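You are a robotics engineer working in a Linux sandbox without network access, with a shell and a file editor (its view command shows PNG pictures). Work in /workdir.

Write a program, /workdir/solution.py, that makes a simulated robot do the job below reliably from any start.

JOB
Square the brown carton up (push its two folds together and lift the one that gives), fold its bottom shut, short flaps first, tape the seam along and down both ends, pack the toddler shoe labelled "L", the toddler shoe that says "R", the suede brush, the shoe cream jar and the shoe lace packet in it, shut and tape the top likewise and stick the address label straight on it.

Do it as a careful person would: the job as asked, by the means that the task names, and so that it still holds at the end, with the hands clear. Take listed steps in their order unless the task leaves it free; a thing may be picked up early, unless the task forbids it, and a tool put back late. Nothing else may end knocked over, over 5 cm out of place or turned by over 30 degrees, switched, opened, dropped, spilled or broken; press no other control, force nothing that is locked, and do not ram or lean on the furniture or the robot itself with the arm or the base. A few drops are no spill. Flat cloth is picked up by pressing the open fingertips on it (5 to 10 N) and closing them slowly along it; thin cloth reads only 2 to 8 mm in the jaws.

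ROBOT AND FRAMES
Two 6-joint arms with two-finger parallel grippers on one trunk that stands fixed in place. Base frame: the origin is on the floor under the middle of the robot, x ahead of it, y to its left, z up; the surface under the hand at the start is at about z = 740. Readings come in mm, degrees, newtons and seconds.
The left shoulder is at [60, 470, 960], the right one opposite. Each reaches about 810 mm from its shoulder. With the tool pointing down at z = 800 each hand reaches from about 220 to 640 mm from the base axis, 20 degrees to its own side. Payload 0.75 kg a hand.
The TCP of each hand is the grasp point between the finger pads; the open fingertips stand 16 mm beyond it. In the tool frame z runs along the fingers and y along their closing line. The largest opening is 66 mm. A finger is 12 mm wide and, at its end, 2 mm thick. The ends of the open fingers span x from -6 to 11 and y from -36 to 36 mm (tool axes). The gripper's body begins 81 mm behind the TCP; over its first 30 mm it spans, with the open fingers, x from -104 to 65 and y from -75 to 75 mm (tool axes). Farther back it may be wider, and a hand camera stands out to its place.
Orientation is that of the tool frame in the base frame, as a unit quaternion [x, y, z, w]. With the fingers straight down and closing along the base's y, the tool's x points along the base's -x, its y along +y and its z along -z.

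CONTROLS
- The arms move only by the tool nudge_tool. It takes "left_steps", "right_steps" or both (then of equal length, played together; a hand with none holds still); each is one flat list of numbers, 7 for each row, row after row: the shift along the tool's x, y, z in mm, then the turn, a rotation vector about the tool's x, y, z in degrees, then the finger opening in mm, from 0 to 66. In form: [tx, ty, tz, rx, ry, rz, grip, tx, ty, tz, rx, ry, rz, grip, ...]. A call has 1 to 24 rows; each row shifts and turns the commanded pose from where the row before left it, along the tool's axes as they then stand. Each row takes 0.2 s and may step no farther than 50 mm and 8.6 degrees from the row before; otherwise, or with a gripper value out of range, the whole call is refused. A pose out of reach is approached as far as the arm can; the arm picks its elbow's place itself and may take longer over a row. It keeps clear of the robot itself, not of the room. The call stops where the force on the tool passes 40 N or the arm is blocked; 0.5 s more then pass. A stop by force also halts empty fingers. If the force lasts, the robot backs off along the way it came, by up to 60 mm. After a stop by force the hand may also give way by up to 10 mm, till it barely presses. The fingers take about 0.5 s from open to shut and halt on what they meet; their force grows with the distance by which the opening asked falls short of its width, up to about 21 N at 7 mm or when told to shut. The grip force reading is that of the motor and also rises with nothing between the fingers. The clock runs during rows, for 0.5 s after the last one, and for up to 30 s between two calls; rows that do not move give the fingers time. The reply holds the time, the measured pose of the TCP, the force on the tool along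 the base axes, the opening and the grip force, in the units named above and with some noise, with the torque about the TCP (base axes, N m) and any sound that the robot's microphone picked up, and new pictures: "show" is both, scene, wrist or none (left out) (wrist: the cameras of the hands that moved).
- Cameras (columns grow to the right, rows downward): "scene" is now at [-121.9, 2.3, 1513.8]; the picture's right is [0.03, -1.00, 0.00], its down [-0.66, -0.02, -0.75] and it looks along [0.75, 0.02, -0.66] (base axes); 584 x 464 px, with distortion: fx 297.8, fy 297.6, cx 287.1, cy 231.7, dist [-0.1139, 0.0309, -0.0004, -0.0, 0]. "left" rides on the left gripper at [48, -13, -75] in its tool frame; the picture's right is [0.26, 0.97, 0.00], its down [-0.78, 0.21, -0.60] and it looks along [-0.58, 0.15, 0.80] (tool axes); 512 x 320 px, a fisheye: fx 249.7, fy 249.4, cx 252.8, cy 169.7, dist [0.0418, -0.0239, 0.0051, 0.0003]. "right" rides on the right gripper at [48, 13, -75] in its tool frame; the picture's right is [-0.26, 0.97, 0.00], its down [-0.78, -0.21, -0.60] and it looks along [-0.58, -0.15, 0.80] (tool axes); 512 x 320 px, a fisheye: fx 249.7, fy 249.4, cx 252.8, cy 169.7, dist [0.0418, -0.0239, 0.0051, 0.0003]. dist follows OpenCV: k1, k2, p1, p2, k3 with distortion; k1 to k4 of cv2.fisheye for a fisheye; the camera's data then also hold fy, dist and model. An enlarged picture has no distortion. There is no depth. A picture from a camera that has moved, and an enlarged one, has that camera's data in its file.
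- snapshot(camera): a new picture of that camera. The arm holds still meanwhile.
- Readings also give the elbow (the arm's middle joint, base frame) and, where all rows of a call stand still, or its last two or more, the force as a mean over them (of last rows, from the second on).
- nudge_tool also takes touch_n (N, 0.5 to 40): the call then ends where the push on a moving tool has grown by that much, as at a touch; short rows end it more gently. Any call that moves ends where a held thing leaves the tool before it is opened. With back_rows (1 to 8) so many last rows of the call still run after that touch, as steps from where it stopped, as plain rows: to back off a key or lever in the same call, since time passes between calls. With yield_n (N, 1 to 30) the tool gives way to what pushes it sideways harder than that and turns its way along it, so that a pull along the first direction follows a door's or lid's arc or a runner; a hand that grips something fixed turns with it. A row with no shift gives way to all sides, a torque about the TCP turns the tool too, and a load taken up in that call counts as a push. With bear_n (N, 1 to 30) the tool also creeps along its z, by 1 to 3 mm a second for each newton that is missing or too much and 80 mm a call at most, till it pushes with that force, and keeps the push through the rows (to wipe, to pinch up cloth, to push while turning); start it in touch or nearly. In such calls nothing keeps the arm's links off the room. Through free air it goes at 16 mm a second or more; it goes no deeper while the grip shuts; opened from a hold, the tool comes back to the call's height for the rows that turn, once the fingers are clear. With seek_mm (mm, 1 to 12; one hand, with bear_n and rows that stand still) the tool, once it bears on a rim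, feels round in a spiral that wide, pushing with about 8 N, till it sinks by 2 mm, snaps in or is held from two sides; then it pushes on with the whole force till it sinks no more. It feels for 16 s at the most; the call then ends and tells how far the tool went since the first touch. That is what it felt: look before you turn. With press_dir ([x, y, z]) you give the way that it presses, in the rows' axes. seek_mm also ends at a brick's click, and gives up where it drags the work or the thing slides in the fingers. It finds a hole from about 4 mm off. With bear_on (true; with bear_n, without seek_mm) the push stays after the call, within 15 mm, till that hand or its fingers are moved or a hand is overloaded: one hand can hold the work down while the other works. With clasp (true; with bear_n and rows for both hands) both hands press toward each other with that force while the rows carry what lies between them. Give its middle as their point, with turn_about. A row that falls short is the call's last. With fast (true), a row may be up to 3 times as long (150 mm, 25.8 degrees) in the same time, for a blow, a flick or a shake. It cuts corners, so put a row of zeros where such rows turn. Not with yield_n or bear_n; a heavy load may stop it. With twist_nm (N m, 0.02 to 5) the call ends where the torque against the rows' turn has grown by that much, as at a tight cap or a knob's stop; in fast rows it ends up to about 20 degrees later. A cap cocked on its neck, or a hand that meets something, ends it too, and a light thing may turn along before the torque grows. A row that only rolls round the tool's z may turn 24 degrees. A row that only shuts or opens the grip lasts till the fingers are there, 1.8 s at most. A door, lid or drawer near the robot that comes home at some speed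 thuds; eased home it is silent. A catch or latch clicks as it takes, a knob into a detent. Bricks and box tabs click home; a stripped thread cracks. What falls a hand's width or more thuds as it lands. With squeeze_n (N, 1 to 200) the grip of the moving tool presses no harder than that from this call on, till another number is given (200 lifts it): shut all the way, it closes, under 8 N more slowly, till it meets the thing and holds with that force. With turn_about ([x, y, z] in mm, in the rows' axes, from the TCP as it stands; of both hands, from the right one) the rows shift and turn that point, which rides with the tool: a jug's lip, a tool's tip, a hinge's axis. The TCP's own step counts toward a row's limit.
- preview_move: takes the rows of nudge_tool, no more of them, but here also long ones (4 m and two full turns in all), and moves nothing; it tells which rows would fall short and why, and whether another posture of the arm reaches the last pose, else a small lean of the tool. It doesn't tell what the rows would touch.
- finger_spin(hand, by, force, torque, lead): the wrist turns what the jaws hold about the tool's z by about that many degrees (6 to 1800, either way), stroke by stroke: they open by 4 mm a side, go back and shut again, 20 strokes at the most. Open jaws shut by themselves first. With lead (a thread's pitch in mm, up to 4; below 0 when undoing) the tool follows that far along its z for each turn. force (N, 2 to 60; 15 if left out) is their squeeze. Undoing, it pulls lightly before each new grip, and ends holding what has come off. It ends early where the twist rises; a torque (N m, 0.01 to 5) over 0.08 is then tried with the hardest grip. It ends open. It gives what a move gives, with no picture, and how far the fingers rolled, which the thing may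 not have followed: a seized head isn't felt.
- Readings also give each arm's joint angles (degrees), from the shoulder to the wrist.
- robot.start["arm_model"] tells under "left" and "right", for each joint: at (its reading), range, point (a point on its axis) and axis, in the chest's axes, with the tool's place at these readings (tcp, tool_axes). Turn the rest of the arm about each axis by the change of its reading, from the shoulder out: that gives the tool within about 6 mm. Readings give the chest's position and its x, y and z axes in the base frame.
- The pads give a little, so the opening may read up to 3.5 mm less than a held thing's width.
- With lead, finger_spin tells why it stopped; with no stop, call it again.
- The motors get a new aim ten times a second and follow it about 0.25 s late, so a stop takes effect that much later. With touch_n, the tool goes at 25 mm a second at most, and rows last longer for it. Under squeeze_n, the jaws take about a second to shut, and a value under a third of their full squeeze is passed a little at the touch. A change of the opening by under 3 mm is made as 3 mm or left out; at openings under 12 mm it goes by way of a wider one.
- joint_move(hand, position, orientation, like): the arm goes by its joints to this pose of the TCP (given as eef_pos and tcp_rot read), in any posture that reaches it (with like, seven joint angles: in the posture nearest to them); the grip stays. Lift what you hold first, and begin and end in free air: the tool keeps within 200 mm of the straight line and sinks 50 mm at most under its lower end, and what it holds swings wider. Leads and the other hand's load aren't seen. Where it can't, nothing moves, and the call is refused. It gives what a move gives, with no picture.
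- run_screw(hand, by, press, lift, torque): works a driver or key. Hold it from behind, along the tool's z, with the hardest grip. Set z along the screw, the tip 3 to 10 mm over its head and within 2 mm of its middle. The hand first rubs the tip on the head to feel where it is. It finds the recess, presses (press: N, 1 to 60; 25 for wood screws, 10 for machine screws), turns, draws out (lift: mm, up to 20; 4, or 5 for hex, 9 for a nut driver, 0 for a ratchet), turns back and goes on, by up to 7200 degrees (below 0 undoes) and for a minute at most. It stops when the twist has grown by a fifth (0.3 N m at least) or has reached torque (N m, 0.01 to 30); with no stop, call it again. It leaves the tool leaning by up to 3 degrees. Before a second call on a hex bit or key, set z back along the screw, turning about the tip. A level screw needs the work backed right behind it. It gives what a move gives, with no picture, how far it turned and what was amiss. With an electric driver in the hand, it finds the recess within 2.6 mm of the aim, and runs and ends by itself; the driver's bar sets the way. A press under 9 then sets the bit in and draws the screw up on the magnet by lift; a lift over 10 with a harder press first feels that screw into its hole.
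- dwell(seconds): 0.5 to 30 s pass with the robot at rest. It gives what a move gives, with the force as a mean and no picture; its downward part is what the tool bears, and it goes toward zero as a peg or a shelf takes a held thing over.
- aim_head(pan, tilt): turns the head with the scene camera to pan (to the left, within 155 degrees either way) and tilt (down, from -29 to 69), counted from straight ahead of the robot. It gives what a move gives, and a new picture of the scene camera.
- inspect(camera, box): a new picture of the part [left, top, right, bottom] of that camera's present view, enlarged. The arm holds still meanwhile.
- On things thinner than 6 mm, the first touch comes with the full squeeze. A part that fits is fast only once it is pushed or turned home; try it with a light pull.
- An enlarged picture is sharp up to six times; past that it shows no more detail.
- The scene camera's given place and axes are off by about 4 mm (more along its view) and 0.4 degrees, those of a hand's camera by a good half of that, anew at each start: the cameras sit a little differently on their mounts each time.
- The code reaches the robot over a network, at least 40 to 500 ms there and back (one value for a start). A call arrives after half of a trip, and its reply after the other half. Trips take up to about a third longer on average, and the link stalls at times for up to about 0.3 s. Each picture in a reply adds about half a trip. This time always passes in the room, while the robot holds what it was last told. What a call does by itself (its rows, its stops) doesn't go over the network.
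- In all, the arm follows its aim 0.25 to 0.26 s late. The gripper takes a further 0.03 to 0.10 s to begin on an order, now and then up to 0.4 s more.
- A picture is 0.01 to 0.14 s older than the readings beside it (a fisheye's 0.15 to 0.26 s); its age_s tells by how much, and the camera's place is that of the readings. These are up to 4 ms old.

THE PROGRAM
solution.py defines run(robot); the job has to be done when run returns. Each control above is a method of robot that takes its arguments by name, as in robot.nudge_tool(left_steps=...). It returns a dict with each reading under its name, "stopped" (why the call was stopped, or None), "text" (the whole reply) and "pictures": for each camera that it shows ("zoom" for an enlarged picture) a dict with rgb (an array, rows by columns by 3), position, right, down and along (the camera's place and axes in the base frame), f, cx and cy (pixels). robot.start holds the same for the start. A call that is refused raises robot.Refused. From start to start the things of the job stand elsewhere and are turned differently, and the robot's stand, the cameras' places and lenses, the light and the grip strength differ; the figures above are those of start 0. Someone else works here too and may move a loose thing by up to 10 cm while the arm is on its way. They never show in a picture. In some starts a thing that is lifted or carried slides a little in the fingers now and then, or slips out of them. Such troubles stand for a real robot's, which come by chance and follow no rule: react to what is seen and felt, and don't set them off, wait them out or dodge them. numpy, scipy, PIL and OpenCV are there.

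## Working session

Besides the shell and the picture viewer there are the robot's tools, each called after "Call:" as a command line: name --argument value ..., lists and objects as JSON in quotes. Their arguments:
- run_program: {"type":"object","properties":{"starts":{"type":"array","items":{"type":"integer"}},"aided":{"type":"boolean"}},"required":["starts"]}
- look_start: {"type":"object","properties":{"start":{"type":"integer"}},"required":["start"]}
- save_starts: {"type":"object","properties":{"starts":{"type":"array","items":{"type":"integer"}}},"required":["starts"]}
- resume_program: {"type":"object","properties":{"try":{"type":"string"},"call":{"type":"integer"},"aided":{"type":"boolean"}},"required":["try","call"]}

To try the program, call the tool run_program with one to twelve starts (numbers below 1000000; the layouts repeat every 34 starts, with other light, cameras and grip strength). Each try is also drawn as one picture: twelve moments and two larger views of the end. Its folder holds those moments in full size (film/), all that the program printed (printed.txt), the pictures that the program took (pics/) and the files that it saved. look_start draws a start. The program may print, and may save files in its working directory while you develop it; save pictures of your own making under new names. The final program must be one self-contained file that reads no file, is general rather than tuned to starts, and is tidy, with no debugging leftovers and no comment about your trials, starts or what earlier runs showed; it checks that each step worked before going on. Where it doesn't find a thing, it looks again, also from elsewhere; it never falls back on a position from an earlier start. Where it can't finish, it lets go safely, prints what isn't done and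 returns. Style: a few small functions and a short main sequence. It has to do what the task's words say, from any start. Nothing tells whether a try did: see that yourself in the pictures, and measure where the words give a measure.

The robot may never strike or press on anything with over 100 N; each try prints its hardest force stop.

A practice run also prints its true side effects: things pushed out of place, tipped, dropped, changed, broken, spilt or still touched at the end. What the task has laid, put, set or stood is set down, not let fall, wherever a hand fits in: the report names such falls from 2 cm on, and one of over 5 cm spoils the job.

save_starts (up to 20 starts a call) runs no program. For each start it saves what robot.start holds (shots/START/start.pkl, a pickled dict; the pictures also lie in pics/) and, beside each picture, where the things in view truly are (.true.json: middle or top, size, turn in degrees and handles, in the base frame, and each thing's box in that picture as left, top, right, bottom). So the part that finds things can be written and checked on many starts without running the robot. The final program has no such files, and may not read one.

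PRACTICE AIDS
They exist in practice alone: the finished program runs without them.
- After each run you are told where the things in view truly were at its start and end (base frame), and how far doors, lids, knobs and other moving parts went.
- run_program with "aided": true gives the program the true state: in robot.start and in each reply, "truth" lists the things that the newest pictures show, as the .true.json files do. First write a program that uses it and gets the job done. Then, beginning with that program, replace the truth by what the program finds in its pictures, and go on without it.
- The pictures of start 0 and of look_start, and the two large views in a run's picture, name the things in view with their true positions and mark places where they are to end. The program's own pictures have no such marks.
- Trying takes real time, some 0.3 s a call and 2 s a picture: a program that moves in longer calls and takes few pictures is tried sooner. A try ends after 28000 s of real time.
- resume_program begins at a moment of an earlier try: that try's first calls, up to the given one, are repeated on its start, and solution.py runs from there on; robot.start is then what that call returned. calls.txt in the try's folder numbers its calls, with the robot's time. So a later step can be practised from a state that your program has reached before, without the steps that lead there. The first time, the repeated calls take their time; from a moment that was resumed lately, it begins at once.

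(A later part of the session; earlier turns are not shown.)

```bash
cd /workdir && wc -l src/*.py dev/*.py && cat src/a_kin.py src/b_rig.py
```

```text
   230 src/a_kin.py
   222 src/b_rig.py
   114 src/c_view.py
    95 src/d_cal.py
   107 src/e_things.py
    42 src/f_carton.py
   214 src/g_fold.py
   139 src/h_tape.py
   116 src/i_pack.py
    68 src/j_plan.py
   206 dev/base.py
    24 dev/c12.py
    25 dev/cal2.py
    42 dev/e1.py
    23 dev/e10.py
    22 dev/e11.py
    15 dev/e12.py
     8 dev/e13.py
    10 dev/e14.py
    22 dev/e15.py
    21 dev/e16.py
    15 dev/e2.py
    24 dev/e3.py
    16 dev/e4.py
    26 dev/e5.py
     8 dev/e6.py
    17 dev/e7.py
    18 dev/e8.py
    10 dev/e9.py
    90 dev/hook.py
    31 dev/j1.py
    50 dev/j2.py
    35 dev/j3.py
    21 dev/j4.py
    33 dev/j5.py
     4 dev/j6.py
     4 dev/j7.py
    35 dev/j8.py
     5 dev/k1.py
    14 dev/k2.py
   187 dev/kin.py
    23 dev/m.py
   187 dev/p1.py
   129 dev/p2.py
    30 dev/s1.py
   127 dev/t.py
     1 dev/until.py
    15 dev/x1.py
    20 dev/x2.py
     4 dev/x3.py
    10 dev/x5.py
    23 dev/x6.py
  2977 total
"""Squares a flat carton up, shuts and tapes its bottom, packs it, shuts and tapes its top and labels it.

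Lengths are in mm and angles in degrees; a pose is a 4 x 4 matrix in the base frame.
"""
from contextlib import suppress
from functools import cache
from itertools import product

import cv2
import numpy as np
from scipy.ndimage import map_coordinates
from scipy.spatial.transform import Rotation


class Trouble(Exception):
    """A step did not go as it should."""


def expect(holds, otherwise):
    if not holds:
        raise Trouble(otherwise)


# ---------------------------------------------------------------- geometry

TABLE = 740.0
AHEAD, LEFT, UP = np.eye(3)


def vec(*a):
    return np.array(a, float)


def size(v):
    return float(np.linalg.norm(v))


def sin(degrees):
    return np.sin(np.radians(degrees))


def cos(degrees):
    return np.cos(np.radians(degrees))


def wrap(degrees, period=360):
    return (degrees + period / 2) % period - period / 2


def bearing(v):
    return np.degrees(np.arctan2(v[1], v[0]))


def from_rotvec(v):
    return cv2.Rodrigues(np.radians(np.asarray(v, float)))[0]


def rotvec(m):
    return Rotation.from_matrix(m).as_rotvec(degrees=True)


def pose(p=(0, 0, 0), r=None):
    t = np.eye(4)
    t[:3, 3] = p
    if r is not None:
        t[:3, :3] = r
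    return t


def move_by(x=0, y=0, z=0):
    return pose((x, y, z))


def turn(axis, degrees):
    return pose(r=from_rotvec(axis * degrees))


def spot(x, y, yaw, height=0):
    return pose((x, y, TABLE + height)) @ turn(UP, yaw)


def yaw_of(t):
    return bearing(t[:3, 0])


def inv(t):
    return pose(-t[:3, :3].T @ t[:3, 3], t[:3, :3].T)


def at(t, p):
    return np.asarray(p, float) @ t[:3, :3].T + t[:3, 3]


def shifted(t, d):
    return pose(t[:3, 3] + d, t[:3, :3])


def raised(t, d):
    return shifted(t, UP * d)


def back(t, d):
    return t @ move_by(z=-d)


def gap(a, b):
    return size(a[:3, 3] - b[:3, 3])


def twist(a, b):
    return rotvec(a[:3, :3].T @ b[:3, :3])


def blend(a, b, s):
    return pose(a[:3, 3] + s * (b[:3, 3] - a[:3, 3]), a[:3, :3] @ from_rotvec(s * twist(a, b)))


def densely(poses, n=3):
    return [blend(a, b, s) for a, b in zip(poses, poses[1:]) for s in np.arange(n) / n] + [poses[-1]]


def point(tip, az, el, roll=0):
    """The TCP pose with the fingertips at tip, pointing to azimuth az and el below the level.

    At roll 0 the fingers close level and the hand camera is underneath."""
    return back(pose(tip) @ turn(UP, az) @ turn(LEFT, el + 90) @ turn(UP, roll), 16)


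def box(frame, low, high):
    low, high = vec(*low), vec(*high)
    return frame @ pose((low + high) / 2), abs(high - low) / 2


def shell(low, high, step=28):
    """Points on the faces of a box."""
    grid = [np.linspace(a, b, 2 + int(abs(b - a) / step)) for a, b in zip(low, high)]
    points = np.array(list(product(*grid)))
    return points[((points == low) | (points == high)).any(1)]


def distance(points, boxes):
    """The least distance of any of the points from any of the boxes, below zero inside one."""
    frames, halves = map(np.array, zip(*boxes))
    d = np.abs((points - frames[:, None, :3, 3]) @ frames[:, :3, :3]) - halves[:, None]
    return float((np.linalg.norm(np.maximum(d, 0), axis=2) + np.minimum(d.max(2), 0)).min())


# ---------------------------------------------------------------- the arms' build

SIDE = {'left': 1, 'right': -1}
UPPER, FORE, HAND, BEND = 305.9, 300.0, 200.0, 11.31
LIMITS = np.array([[-175, -104, 2, -175, -105, -175], [175, 70, 178, 175, 126, 175]], float)
GRIPPER = [((-22, -75, -108), (22, 75, -81)), ((20, -26, -100), (65, 26, -70)), ((-105, -23, -150), (-20, 23, -98)),
           ((-30, -32, -225), (30, 32, -108))]
GRIPPER_POINTS = np.vstack([shell(*part) for part in GRIPPER])
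STAND = box(pose(), (-300, -620, 800), (195, 620, 833))
FIXTURES = [STAND, box(pose(), (-300, -2000, 600), (2000, 2000, TABLE)), box(pose(), (-280, -60, 800), (-90, 60, 1600))]


def finger_points(side, width):
    return np.vstack([np.linspace((6 * x, side * (width / 2 + 2 * y), 16), (22 * x, side * (width / 2 + 28 * y), -65), 6)
                      for x in (-1, 1) for y in (0, 1)])


@cache
def hand_points(width):
    return np.vstack([GRIPPER_POINTS, finger_points(1, width), finger_points(-1, width)])


def shoulder(side):
    return vec(60, 470 * side, 960)


def arm_frames(side, q):
    """The frames after each joint, and the TCP last."""
    links = [pose(shoulder(side)), pose(), move_by(UPPER * sin(BEND), 0, UPPER * cos(BEND)), pose(), move_by(z=FORE), pose()]
    frames, t = [], pose()
    for link, axis, angle in zip(links, (-side * UP, LEFT, LEFT, -side * UP, LEFT, -side * UP), q):
        t = t @ link @ turn(axis, angle)
        frames.append(t)
    return frames + [t @ move_by(z=HAND)]


def torques(side, frames, where, force):
    """What a force at that place in the tool frame does to each joint, in N m."""
    hinges = [-side * f[:3, 2] if i in (0, 3, 5) else f[:3, 1] for i, f in enumerate(frames[:6])]
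    return (hinges * np.cross([at(frames[6], where) - f[:3, 3] for f in frames[:6]], force)).sum(1) / 1000


def arm_boxes(side, q, width=66):
    f = arm_frames(side, q)
    fingers = [((-12, -width / 2 - 12, -25), (12, width / 2 + 12, 16)), ((-22, -width / 2 - 28, -81), (22, width / 2 + 28, -25))]
    return [box(f[0], (-110, -80, -130), (80, 80, 40)), box(f[1], (-30, -35, 0), (85, 35, 320)),
            box(f[2], (-35, -45, -30), (35, 45, FORE))] + [box(f[6], *part) for part in GRIPPER + fingers]


def postures(side, t):
    """The joint angles (elbow up, wrist either way) that give the TCP pose t."""
    w = t[:3, 3] - HAND * t[:3, 2] - shoulder(side)
    d = size(w)
    if not 100 < d < UPPER + FORE - 0.5:
        return []
    q1 = -side * bearing(w)
    q2 = bearing((w[2], size(w[:2]))) - np.degrees(np.arccos((UPPER ** 2 + d * d - FORE ** 2) / (2 * UPPER * d))) - BEND
    q3 = BEND + np.degrees(np.arccos((d * d - UPPER ** 2 - FORE ** 2) / (2 * UPPER * FORE)))
    m = (turn(UP, -side * q1) @ turn(LEFT, q2 + q3)).T @ t
    q5 = np.degrees(np.arccos(np.clip(m[2, 2], -1, 1)))
    return [vec(q1, q2, q3, -side * bearing(s * m[:2, 2]), s * q5, -side * bearing((-s * m[2, 0], s * m[2, 1]))) for s in (1, -1)]


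def nearest(qs, near):
    return min((near + wrap(q - near) for q in qs), key=lambda q: np.abs(q - near).sum())


def joint_room(q):
    return float(np.min(np.minimum(q - LIMITS[0], LIMITS[1] - q)))


def tracks(side, path):
    """For each wrist posture: the least room to a limit or a singular posture along the path, and its joint angles."""
    choices = [postures(side, t) for t in path]
    found = []
    for track in np.unwrap(choices, axis=0, period=360).transpose(1, 0, 2) if all(choices) else []:
        jump = np.abs(np.diff(track, axis=0, prepend=track[:1])).max()
        found.append((min(joint_room(track), track[:, 2].min() - 35, np.abs(track[:, 4]).min() - 5, 90 - jump), track))
    return found


def room(side, path):
    return max((r for r, _ in tracks(side, path)), default=-99)


# ---------------------------------------------------------------- moving the arms

class Arm:
    """One arm: what it reads, what it was told, and how its true pose differs from the reading."""

    def __init__(self, hand, reply):
        self.hand, self.side = hand, SIDE[hand]
        self.zero, self.shift, self.mount = np.zeros(6), np.zeros(3), pose()
        self.drag, self.trim = np.zeros(6), np.zeros(6)
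        self.grip, self.burden, self.cargo = 66.0, np.zeros(4), np.zeros((0, 3))
        self.read(reply)
        self.rebase()

    def read(self, reply):
        self.raw = pose(reply[self.hand + '_eef_pos'], Rotation.from_quat(reply[self.hand + '_tcp_rot']).as_matrix())
        self.joints = np.delete(reply[self.hand + '_joint angles'], 2)
        self.width = reply[self.hand + '_gripper_width']

    def rebase(self):
        self.sent, self.aim, self.q = self.raw, self.tcp, self.joints.copy()

    def error(self, q):
        """What turns a pose as read at the joint angles q into the true one."""
        return shifted(arm_frames(self.side, q + self.zero)[-1], self.shift) @ inv(arm_frames(self.side, q)[-1])

    @property
    def tcp(self):
        return self.error(self.joints) @ self.raw

    def solve(self, t):
        qs = [q - self.zero for q in postures(self.side, shifted(t, -self.shift))]
        if not qs or joint_room(nearest(qs, self.q)) < 0:
            raise Trouble(f'a place is out of reach of the {self.hand} arm')
        return nearest(qs, self.q)

    def whirls(self, t):
        """Whether the step to t turns a joint too far for one row, as it does near a straight wrist."""
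        return np.abs(self.solve(t) - self.q).max() > 16 and gap(self.aim, t) + size(twist(self.aim, t)) > 0.5

    def lead(self, t):
        """The pose to ask for so that the soft joints, with their friction and load, come to rest at t."""
        q = self.solve(t)
        self.drag = np.clip(self.drag + (q - self.q) / 0.4, -1, 1)
        self.trim = self.trim * np.exp(-np.abs(q - self.q).max() / 15)
        self.q, self.aim = q, t
        f = arm_frames(self.side, q)
        held = torques(self.side, f, self.burden[:3], -UP * self.burden[3])
        load = held[1] + sum(m * size(f[i][:2, 3] - f[0][:2, 3]) for i, m in ((2, 0.0085), (4, 0.0060), (6, 0.0045)))
        friction = vec(0.13, 0.58 + 0.09 * load, 0.42 + 0.15 * held[2], 0.05, 0.3, 0.15)
        sag = vec(0, 0.28 + 0.18 * load, 0.25, 0, 0.05, 0) + held * vec(0, 0.06, 0.25, 1.2, 1.1, 5.5)
        return arm_frames(self.side, q - sag + friction * self.drag + self.trim)[-1]

    def pushing(self, t, force, where=(0, 0, 16)):
        """The pose to aim at so that the hand, held up at t, pushes with that force."""
        q = self.solve(t) + self.zero
        give = torques(self.side, arm_frames(self.side, q), where, force) * vec(0.3, 0.15, 0.2, 0.8, 0.6, 3.5)
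        return shifted(arm_frames(self.side, q + give)[-1], self.shift)

    def rows_to(self, goal, n):
        rows = []
        for k in range(n, 0, -1):
            step = blend(self.sent, goal, 1 / k)
            rows.append([*(inv(self.sent) @ step)[:3, 3], *twist(self.sent, step), self.grip])
            self.sent = step
        return np.round(rows, 4).tolist()

    def clearance(self, q, blocks):
        f = arm_frames(self.side, q + self.zero)
        hand = at(f[6], np.vstack([hand_points(self.grip), self.cargo]))
        forearm = np.linspace(f[2][:3, 3], f[4][:3, 3], 7)
        return min(distance(hand, blocks + arm_boxes(self.side, q)[:2]), distance(forearm, blocks) - 45)


def route(arm, goal, blocks):
    """Joint angles to pass through, in straight lines of joint space, so that the arm keeps clear of the blocks."""
    reach = vec(9, 9, 7, 3, 4, 2)
    span = lambda a, b: size((a - b) * reach)
    ends = [(q, arm.clearance(q, blocks) - 4) for q in (arm.joints, goal)]

    def free(a, b):
        way = np.linspace(a, b, 2 + int(span(a, b) / 25))
        way = np.random.default_rng(0).permutation(way)
        return all(arm.clearance(q, blocks) > min(35, *(c + 0.12 * span(q, e) for e, c in ends)) for q in way)

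    if free(arm.joints, goal):
        return [goal]
    rng, trees = np.random.default_rng(1), ([[arm.joints]], [[goal]])
    for n in range(600):
        via = arm.joints + rng.uniform() * (goal - arm.joints) + rng.normal(0, 60 + n, 6) / reach
        via = np.clip(via, LIMITS[0] + vec(12, 12, 43, 12, 12, 12), LIMITS[1] - vec(12, 12, 40, 12, 12, 12))
        ways = [min(tree, key=lambda way: span(way[-1], via)) + [via] for tree in trees]
        joined = [free(*way[-2:]) for way in ways]
        if all(joined):
            return ways[0][1:] + ways[1][-2::-1]
        for tree, way, ok in zip(trees, ways, joined):
            tree += [way] * ok
    raise Trouble(f'the {arm.hand} arm finds no free way')


class Rig:
    """The robot, with what is known of the things on the table."""

    def __init__(self, robot):
        self.robot = robot
        self.arms = {hand: Arm(hand, robot.start) for hand in SIDE}
        self.left, self.right = self.arms.values()
        self.blocks, self.heard = {}, []
        self.head_mount, self.overview = pose(), None

    def call(self, control, **args):
        try:
            reply = getattr(self.robot, control)(**args)
        except self.robot.Refused as refusal:
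            raise Trouble(f'{control} was refused: {refusal}')
        if 'left_eef_pos' in reply:
            for arm in self.arms.values():
                arm.read(reply)
        self.heard.append(str(reply.get('heard')))
        if reply.get('stopped'):
            for arm in self.arms.values():
                arm.rebase()
            raise Trouble(reply['stopped'])
        return reply

    def move(self, speed=150, spin=40, grip=None, rest=0, **paths):
        """Leads one hand or both through poses; grip is one opening or one for each hand."""
        paths = {self.arms[hand]: [p] if isinstance(p, np.ndarray) else p for hand, p in paths.items()}
        for arm in paths if grip is not None else []:
            arm.grip = grip[arm.hand] if isinstance(grip, dict) else grip
        steps = [[arm.aim for arm in paths]]
        for k in range(max(map(len, paths.values()))):
            legs = [(a, p[min(k, len(p) - 1)]) for a, p in zip(steps[-1], paths.values())]
            n = 1 + int(max(max(gap(a, b) / min(speed / 5, 35), size(twist(a, b)) / min(spin / 5, 6.5)) for a, b in legs) - 1e-6)
            steps += [[blend(a, b, (i + 1) / n) for a, b in legs] for i in range(n)]
        rows, steps = {arm.hand + '_steps': [] for arm in paths}, steps[1:] + steps[-1:] * rest
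        try:
            while steps:
                if any(arm.whirls(t) for arm, t in zip(paths, steps[0])):
                    steps.insert(0, [blend(arm.aim, t, 0.5) for arm, t in zip(paths, steps[0])])
                    continue
                goals = {arm: arm.lead(t) for arm, t in zip(paths, steps.pop(0))}
                n = 1 + int(max(max(gap(arm.sent, t) / 48, size(twist(arm.sent, t)) / 8.4) for arm, t in goals.items()))
                for arm, t in goals.items():
                    rows[arm.hand + '_steps'] += arm.rows_to(t, n)
        except Trouble:
            for arm in paths:
                self.swing(arm.hand, arm.joints)
            raise
        for k in range(0, len(next(iter(rows.values()))), 24):
            self.call('nudge_tool', **{name: sum(r[k:k + 24], []) for name, r in rows.items()})

    def settle(self, *hands, tries=2):
        """Takes out what is left between aim and pose in free air."""
        for _ in range(tries):
            off = [arm for arm in map(self.arms.get, hands) if gap(arm.tcp, arm.aim) > 1.5]
            for arm in off:
                arm.trim = arm.trim + np.clip(0.9 * (arm.q - arm.solve(arm.tcp)), -2, 2)
            if off:
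                self.move(rest=1, **{arm.hand: arm.aim for arm in off})

    def jaws(self, hand, width):
        self.move(grip=width, rest=2, **{hand: self.arms[hand].aim})
        return self.arms[hand].width

    def swing(self, hand, q):
        arm = self.arms[hand]
        arm.q, arm.trim, arm.drag = q, np.zeros(6), np.sign(np.round(q - arm.joints))
        arm.sent = arm.lead(shifted(arm_frames(arm.side, q + arm.zero)[-1], arm.shift))
        self.call('joint_move', hand=hand, position=arm.sent[:3, 3].tolist(), like=np.insert(q, 2, 0).tolist(),
                  orientation=Rotation.from_matrix(arm.sent[:3, :3]).as_quat().tolist())

    def obstacles(self, hand):
        other = self.right if hand == 'left' else self.left
        return FIXTURES + sum(self.blocks.values(), []) + arm_boxes(other.side, other.joints + other.zero, other.width)

    def go(self, hand, path, grip=None):
        """Takes the hand round all that is known to the start of the path, in the posture that suits the whole path."""
        arm = self.arms[hand]
        found = [(r, track[0] - arm.zero, track) for r, track in tracks(arm.side, [shifted(t, -arm.shift) for t in path])]
        if not found:
            raise Trouble(f'a place is out of reach of the {hand} arm')
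        _, goal, _ = min(found, key=lambda f: np.abs(f[1] - arm.joints).max() + np.abs(f[2][:, 3]).mean() + 30 * max(0, 12 - f[0]))
        start = arm.joints
        for via in route(arm, goal, self.obstacles(hand)):
            for q in straight_parts(arm.side, start, via):
                self.swing(hand, q)
            start = via
        if grip is not None:
            arm.grip = grip

    def park(self, *hands):
        for hand in hands:
            self.go(hand, [point((300, 490 * SIDE[hand], 1060), 0, 80)])

    def snap(self, hand):
        arm = self.arms[hand]
        view = View(self.call('nudge_tool', show='wrist', **{hand + '_steps': [0] * 6 + [arm.grip]})['pictures'][hand])
        view.pose = arm.error(arm.joints) @ view.pose @ arm.mount
        hide_fingers(view, arm.side, arm.width)
        return view

    def zoom(self, centre, half):
        """The scene camera's view of what lies within half of centre."""
        high, wide = self.overview.rgb.shape[:2]
        reach = min(half * self.overview.f[1] / size(centre - self.overview.pose[:3, 3]), high / 2 - 1) * vec(wide / high, 1)
        middle = np.clip(self.overview.project(centre)[0], reach, (wide, high) - reach)
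        view = View(self.call('inspect', camera='scene', box=[int(v) for v in (*middle - reach, *middle + reach)])['pictures']['zoom'])
        view.pose = view.pose @ self.head_mount
        for arm in self.arms.values():
            for frame, half in arm_boxes(arm.side, arm.joints + arm.zero, arm.width):
                view.hide(at(frame, shell(-half - 4, half + 4, 999)))
        return view


def straight_parts(side, a, b):
    """Splits a joint move till the tool keeps near the straight line of each part, as joint_move demands."""
    way = np.array([arm_frames(side, q)[-1][:3, 3] for q in np.linspace(a, b, 7)])
    if np.linalg.norm(way - np.linspace(way[0], way[-1], 7), axis=1).max() < 150 and way[:, 2].min() > way[[0, -1], 2].min() - 30:
        return [b]
    return straight_parts(side, a, (a + b) / 2) + straight_parts(side, (a + b) / 2, b)
```

```bash
cd /workdir && cat src/h_tape.py src/j_plan.py
```

```text
# ---------------------------------------------------------------- the tape gun

GUN_HIGH, ROLLER, GUN_LEAN = 29, vec(142, -51.5, -1), 55
GUN_POINTS = np.vstack([prism(circle(36, 7.5, 55), -25, 25), prism(circle(*ROLLER[:2], 11), -28, 28), shell((-153, -25, -19), (-27, -5, 17))])
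OVER_FAR_END = (-150, 40, -8)
FAR_END = [(-150, -13, -22), (-88, -13, -22)]
FAR_CORNER = [(-138, -5, -12), (-132, 22, 4), (-100, 18, 11)]
NEAR_END = [(126, 4, 30), (148, 8, 50), (145, -14, 76), (108, -14, 76)]
CUT = [(140, -32, 66), (138, -34, 32), (165, -10, 25), (150, 60, 15), (60, 70, 10)]


def gun_boxes(gun):
    roll = [box(gun @ move_by(36, 7.5) @ turn(UP, a), (-52, -24, -29), (52, 24, 26)) for a in (0, 45, 90, 135)]
    return roll + [box(gun, (-153, -27, -29), (-20, -5, 18)), box(gun, (30, -63, -29), (153, -10, 29))]


def on_gun(lean=GUN_LEAN):
    """The hand on the handle, in the gun's frame."""
    return point((-47 + 16 * cos(lean), -15, -1 - 16 * sin(lean)), 0, lean, 180)


def gun_at(work, s, h, tilt):
    """The gun with its roller s along the seam and h over it, its nose tilted from straight down toward the far end."""
    return work @ move_by(0, s, LID + h) @ turn(AHEAD, -tilt) @ turn(UP, 180) @ turn(LEFT, 90) @ pose(-ROLLER)


def on_nose(gun, tip=0, yaw=0, pull=0):
    """The gun turned by yaw about its nose, drawn back by pull and tipped up on it."""
    nose = vec(148, -52, -GUN_HIGH)
    return gun @ pose(nose) @ turn(UP, yaw) @ move_by(-pull) @ turn(LEFT, tip) @ pose(-nose)


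def tipping(gun):
    return [on_nose(gun, a, 0, 230 * (1 - cos(a))) for a in range(0, 57, 4)]


def carrying(gun, work):
    start, end = tipping(gun)[-1], gun_at(work, *OVER_FAR_END)
    return [raised(start, 25), raised(blend(start, end, 0.5), 25), end]


def gun_round(gun, work):
    """All that the gun goes through, from the table to the near end of the seam."""
    keys = FAR_END[:1] + [(0, 0, 12), NEAR_END[-1]]
    return tipping(gun) + densely(carrying(gun, work) + [gun_at(work, *key) for key in keys])


def shifting(gun, goal):
    return [gun] + [on_nose(t, 3) for t in densely([gun, goal], 5)] + [goal]


def ready_place(rig, gun, work):
    """Where the gun had best lie to be picked up: where it is, unless the wrist cannot follow it from there."""
    def eases(place):
        yield room(-1, [t @ on_gun() for t in gun_round(place, work)]) + 4
        way = shifting(gun, place) + tipping(place)[::2]
        yield ease(rig, 'right', way[-1:], 22, on_gun(), GUN_POINTS)
        yield distance(np.vstack([at(t, GUN_POINTS) for t in way + densely(carrying(place, work))]), sum(rig.blocks.values(), []))
    return best_place([(0, gun)] + [(7 + abs(yaw) / 8 + pull / 40, on_nose(gun, 0, yaw, pull))
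                                    for yaw, pull in product(range(-32, 17, 8), range(0, 161, 40))], eases)


def grasp_gun(rig, way):
    """Takes the handle from behind, in a posture that suits the gun's way."""
    way = [t @ on_gun() for t in way]
    rig.go('right', [back(way[0], 90)] + way, grip=50)
    rig.move(right=back(way[0], 52))
    rig.settle('right')
    rig.move(right=way[0], speed=60)
    rig.settle('right')
    expect(17 < rig.jaws('right', 0) < 27, 'the handle of the tape gun is not in the fingers')


def let_gun_go(rig):
    rig.jaws('right', 45)
    rig.move(right=back(rig.right.aim, 100))


def shift_gun(rig, gun, goal):
    grasp_gun(rig, shifting(gun, goal))
    rig.move(right=[t @ on_gun() for t in shifting(gun, goal)], speed=70, spin=20, rest=1)
    let_gun_go(rig)


def take_gun(rig, gun, work):
    """Tips the gun up on its nose before lifting it, so that it does not pivot in the fingers."""
    grasp_gun(rig, gun_round(gun, work))
    rig.move(right=[t @ on_gun() for t in tipping(gun)], speed=80, spin=25)
    rig.right.burden = vec(*at(inv(on_gun()), (25, 0, -4)), 4)
    rig.move(right=[t @ on_gun() for t in carrying(gun, work)], speed=100, spin=30)
    rig.settle('right')


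def put_gun(rig, gun, work, hold):
    above, halfway, end = (t @ hold for t in carrying(gun, work))
    rig.move(right=[raised(end, 20), halfway, above], speed=120, spin=35)
    rig.settle('right')
    rig.move(right=tipping(gun)[-1] @ hold, speed=50)
    rig.right.burden = np.zeros(4)
    rig.move(right=[t @ hold for t in tipping(gun)[::-1]], speed=80, spin=25, rest=1)
    let_gun_go(rig)


def roll_tape(rig, work, hold):
    """Rolls the tape up the far end, along the seam and down the near end, and tears it off over the blade."""
    arm, heard = rig.right, []

    def roll(keys, speed=40, force=0):
        rig.heard.clear()
        way = [arm.pushing(gun_at(work, *key) @ hold, -force * UP, at(inv(hold), ROLLER)) for key in keys]
        rig.move(right=way, speed=speed, spin=25, rest=1)
        heard.append(' '.join(rig.heard).replace('None', '') + '/%.1f' % arm.width)

    def roll_wall(s, h, tilt, onward):
        """The roller presses hard enough once the handle begins to prise the fingers apart."""
        width = arm.width
        for s in s - np.sign(s) * np.arange(0, 40, 8):
            roll([(s, h, tilt)])
            if arm.width > width + 3.3:
                break
        roll([(s, h + onward, tilt)], 30)

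    beside = lambda h: work @ point((55, -10, LID + h), 185, 30, 180)
    roll(FAR_END[:1], 80)
    rig.settle('right')
    roll_wall(*FAR_END[1], 22)
    roll(FAR_CORNER, 60)
    roll([(s, 11, 12) for s in (-98, -70, -45, -15)], force=13)
    rig.move(left=[raised(rig.left.aim, 35), beside(25)])
    rig.move(left=beside(-14), speed=40)
    roll([(s, 11, 12) for s in (15, 45, 75, 112)], force=13)
    roll(NEAR_END[:-1], 60)
    roll_wall(*NEAR_END[-1], -7)
    roll(CUT[:2], 50)
    roll(CUT[2:], 90)
    rig.move(left=[beside(40), shifted(beside(120), 140 * work[:3, 0])])
    return heard


# ---------------------------------------------------------------- where to work

def clear_of_things(rig, points):
    return distance(points, [STAND] + sum((boxes for name, boxes in rig.blocks.items() if name != 'carton'), []))


def ease(rig, hand, path, width=0, hold=pose(), cargo=(), least=0):
    """The least room that this way of the hand, or of the cargo it holds, has to joint limits (degrees) and to things (mm)."""
    points = np.vstack([at(hold, hand_points(width)), np.reshape(cargo, (-1, 3))])
    return min(room(SIDE[hand], [t @ hold for t in path]), clear_of_things(rig, np.vstack([at(t, points) for t in path])) - least)


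def shutting_eases(rig, work):
    """The room for each of the tightest moves that shut and tape the carton where it stands."""
    yield clear_of_things(rig, corners(panels(work, flaps(), flaps(-8, -8, -8, -8)), 25)) - 12
    for keys in (NEAR_END + CUT, [OVER_FAR_END] + FAR_END + FAR_CORNER + [(0, 0, 12)]):
        yield ease(rig, 'right', [gun_at(work, *key) for key in keys], 22, on_gun(), GUN_POINTS, -4)
    for hand, side in SIDE.items():
        yield ease(rig, hand, [on_short(work, side, a) for a in (30, 70, 124)])
        yield ease(rig, hand, [on_long_edge(work, side, a) for a in (0, 45, 90)])
    yield ease(rig, 'left', [wedge(work, 10, 60, 14), wedge(work, 0, -35)], 66)


def turning_eases(rig, high, low):
    for hand, side in SIDE.items():
        way = [raised(clasp(high, low, side, a, 25 * (a % 180 == 0)), -20 * (a == 180)) for a in range(0, 181, 20)]
        yield ease(rig, hand, way, 66 * (side > 0))
    yield from shutting_eases(rig, low)


def lying_eases(rig, flat, work):
    """The room for each of the moves that square the flat carton and stand it up at the place."""
    yield clear_of_things(rig, corners([flat_box(flat), box(flat, (-137, -124, 0), (137, 124, 177))], 25)) - 5
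    yield ease(rig, 'left', [at_left_fold(flat, a, 7) for a in (0, 64, 90)], least=-6)
    yield ease(rig, 'right', [at_right_fold(flat, a, 9 * (a == 0)) for a in range(0, 89, 22)], 60, least=-2)
    for hand, side in SIDE.items():
        yield ease(rig, hand, lying_short(flat, side)[::3] + lying_short(flat, side)[-1:], least=-5)
    yield ease(rig, 'left', [on_tube(flat)])
    way = raising(flat, work)
    yield ease(rig, 'left', way, 0, PINCH, shell((-88, -123, -137), (88, 123, 0), 45))


def best_place(places, eases):
    """The place whose least ease, less its cost, is greatest; places are (cost, pose)."""
    best, top = None, -np.inf
    for cost, place in sorted(places, key=lambda p: p[0]):
        merit = 15 - cost
        for value in eases(place) if merit > top else ():
            merit = min(merit, value - cost)
            if merit <= top:
                break
        if merit > top:
            best, top = place, merit
    return best


def work_places(height, usual):
    return [(abs(x - usual[0]) / 15 + abs(y - usual[1]) / 30 + abs(yaw - 62) / 3, spot(x, y, yaw, height))
            for x, y, yaw in product(range(345, 416, 10), range(-55, 126, 15), range(46, 71, 4))]


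def choose_flat_place(rig, flat, work):
    """Where to square the carton: where it lies if there is room enough."""
    places = [(0, flat)] + [(9 + abs(x - 400) / 40 + abs(dy) / 30 + abs(yaw - yaw_of(flat)) / 10, spot(x, flat[1, 3] + dy, yaw))
                            for x, dy, yaw in product(range(370, 491, 15), range(-60, 41, 10), range(-10, 21, 5))]
    return best_place(places, lambda place: lying_eases(rig, place, work))
```

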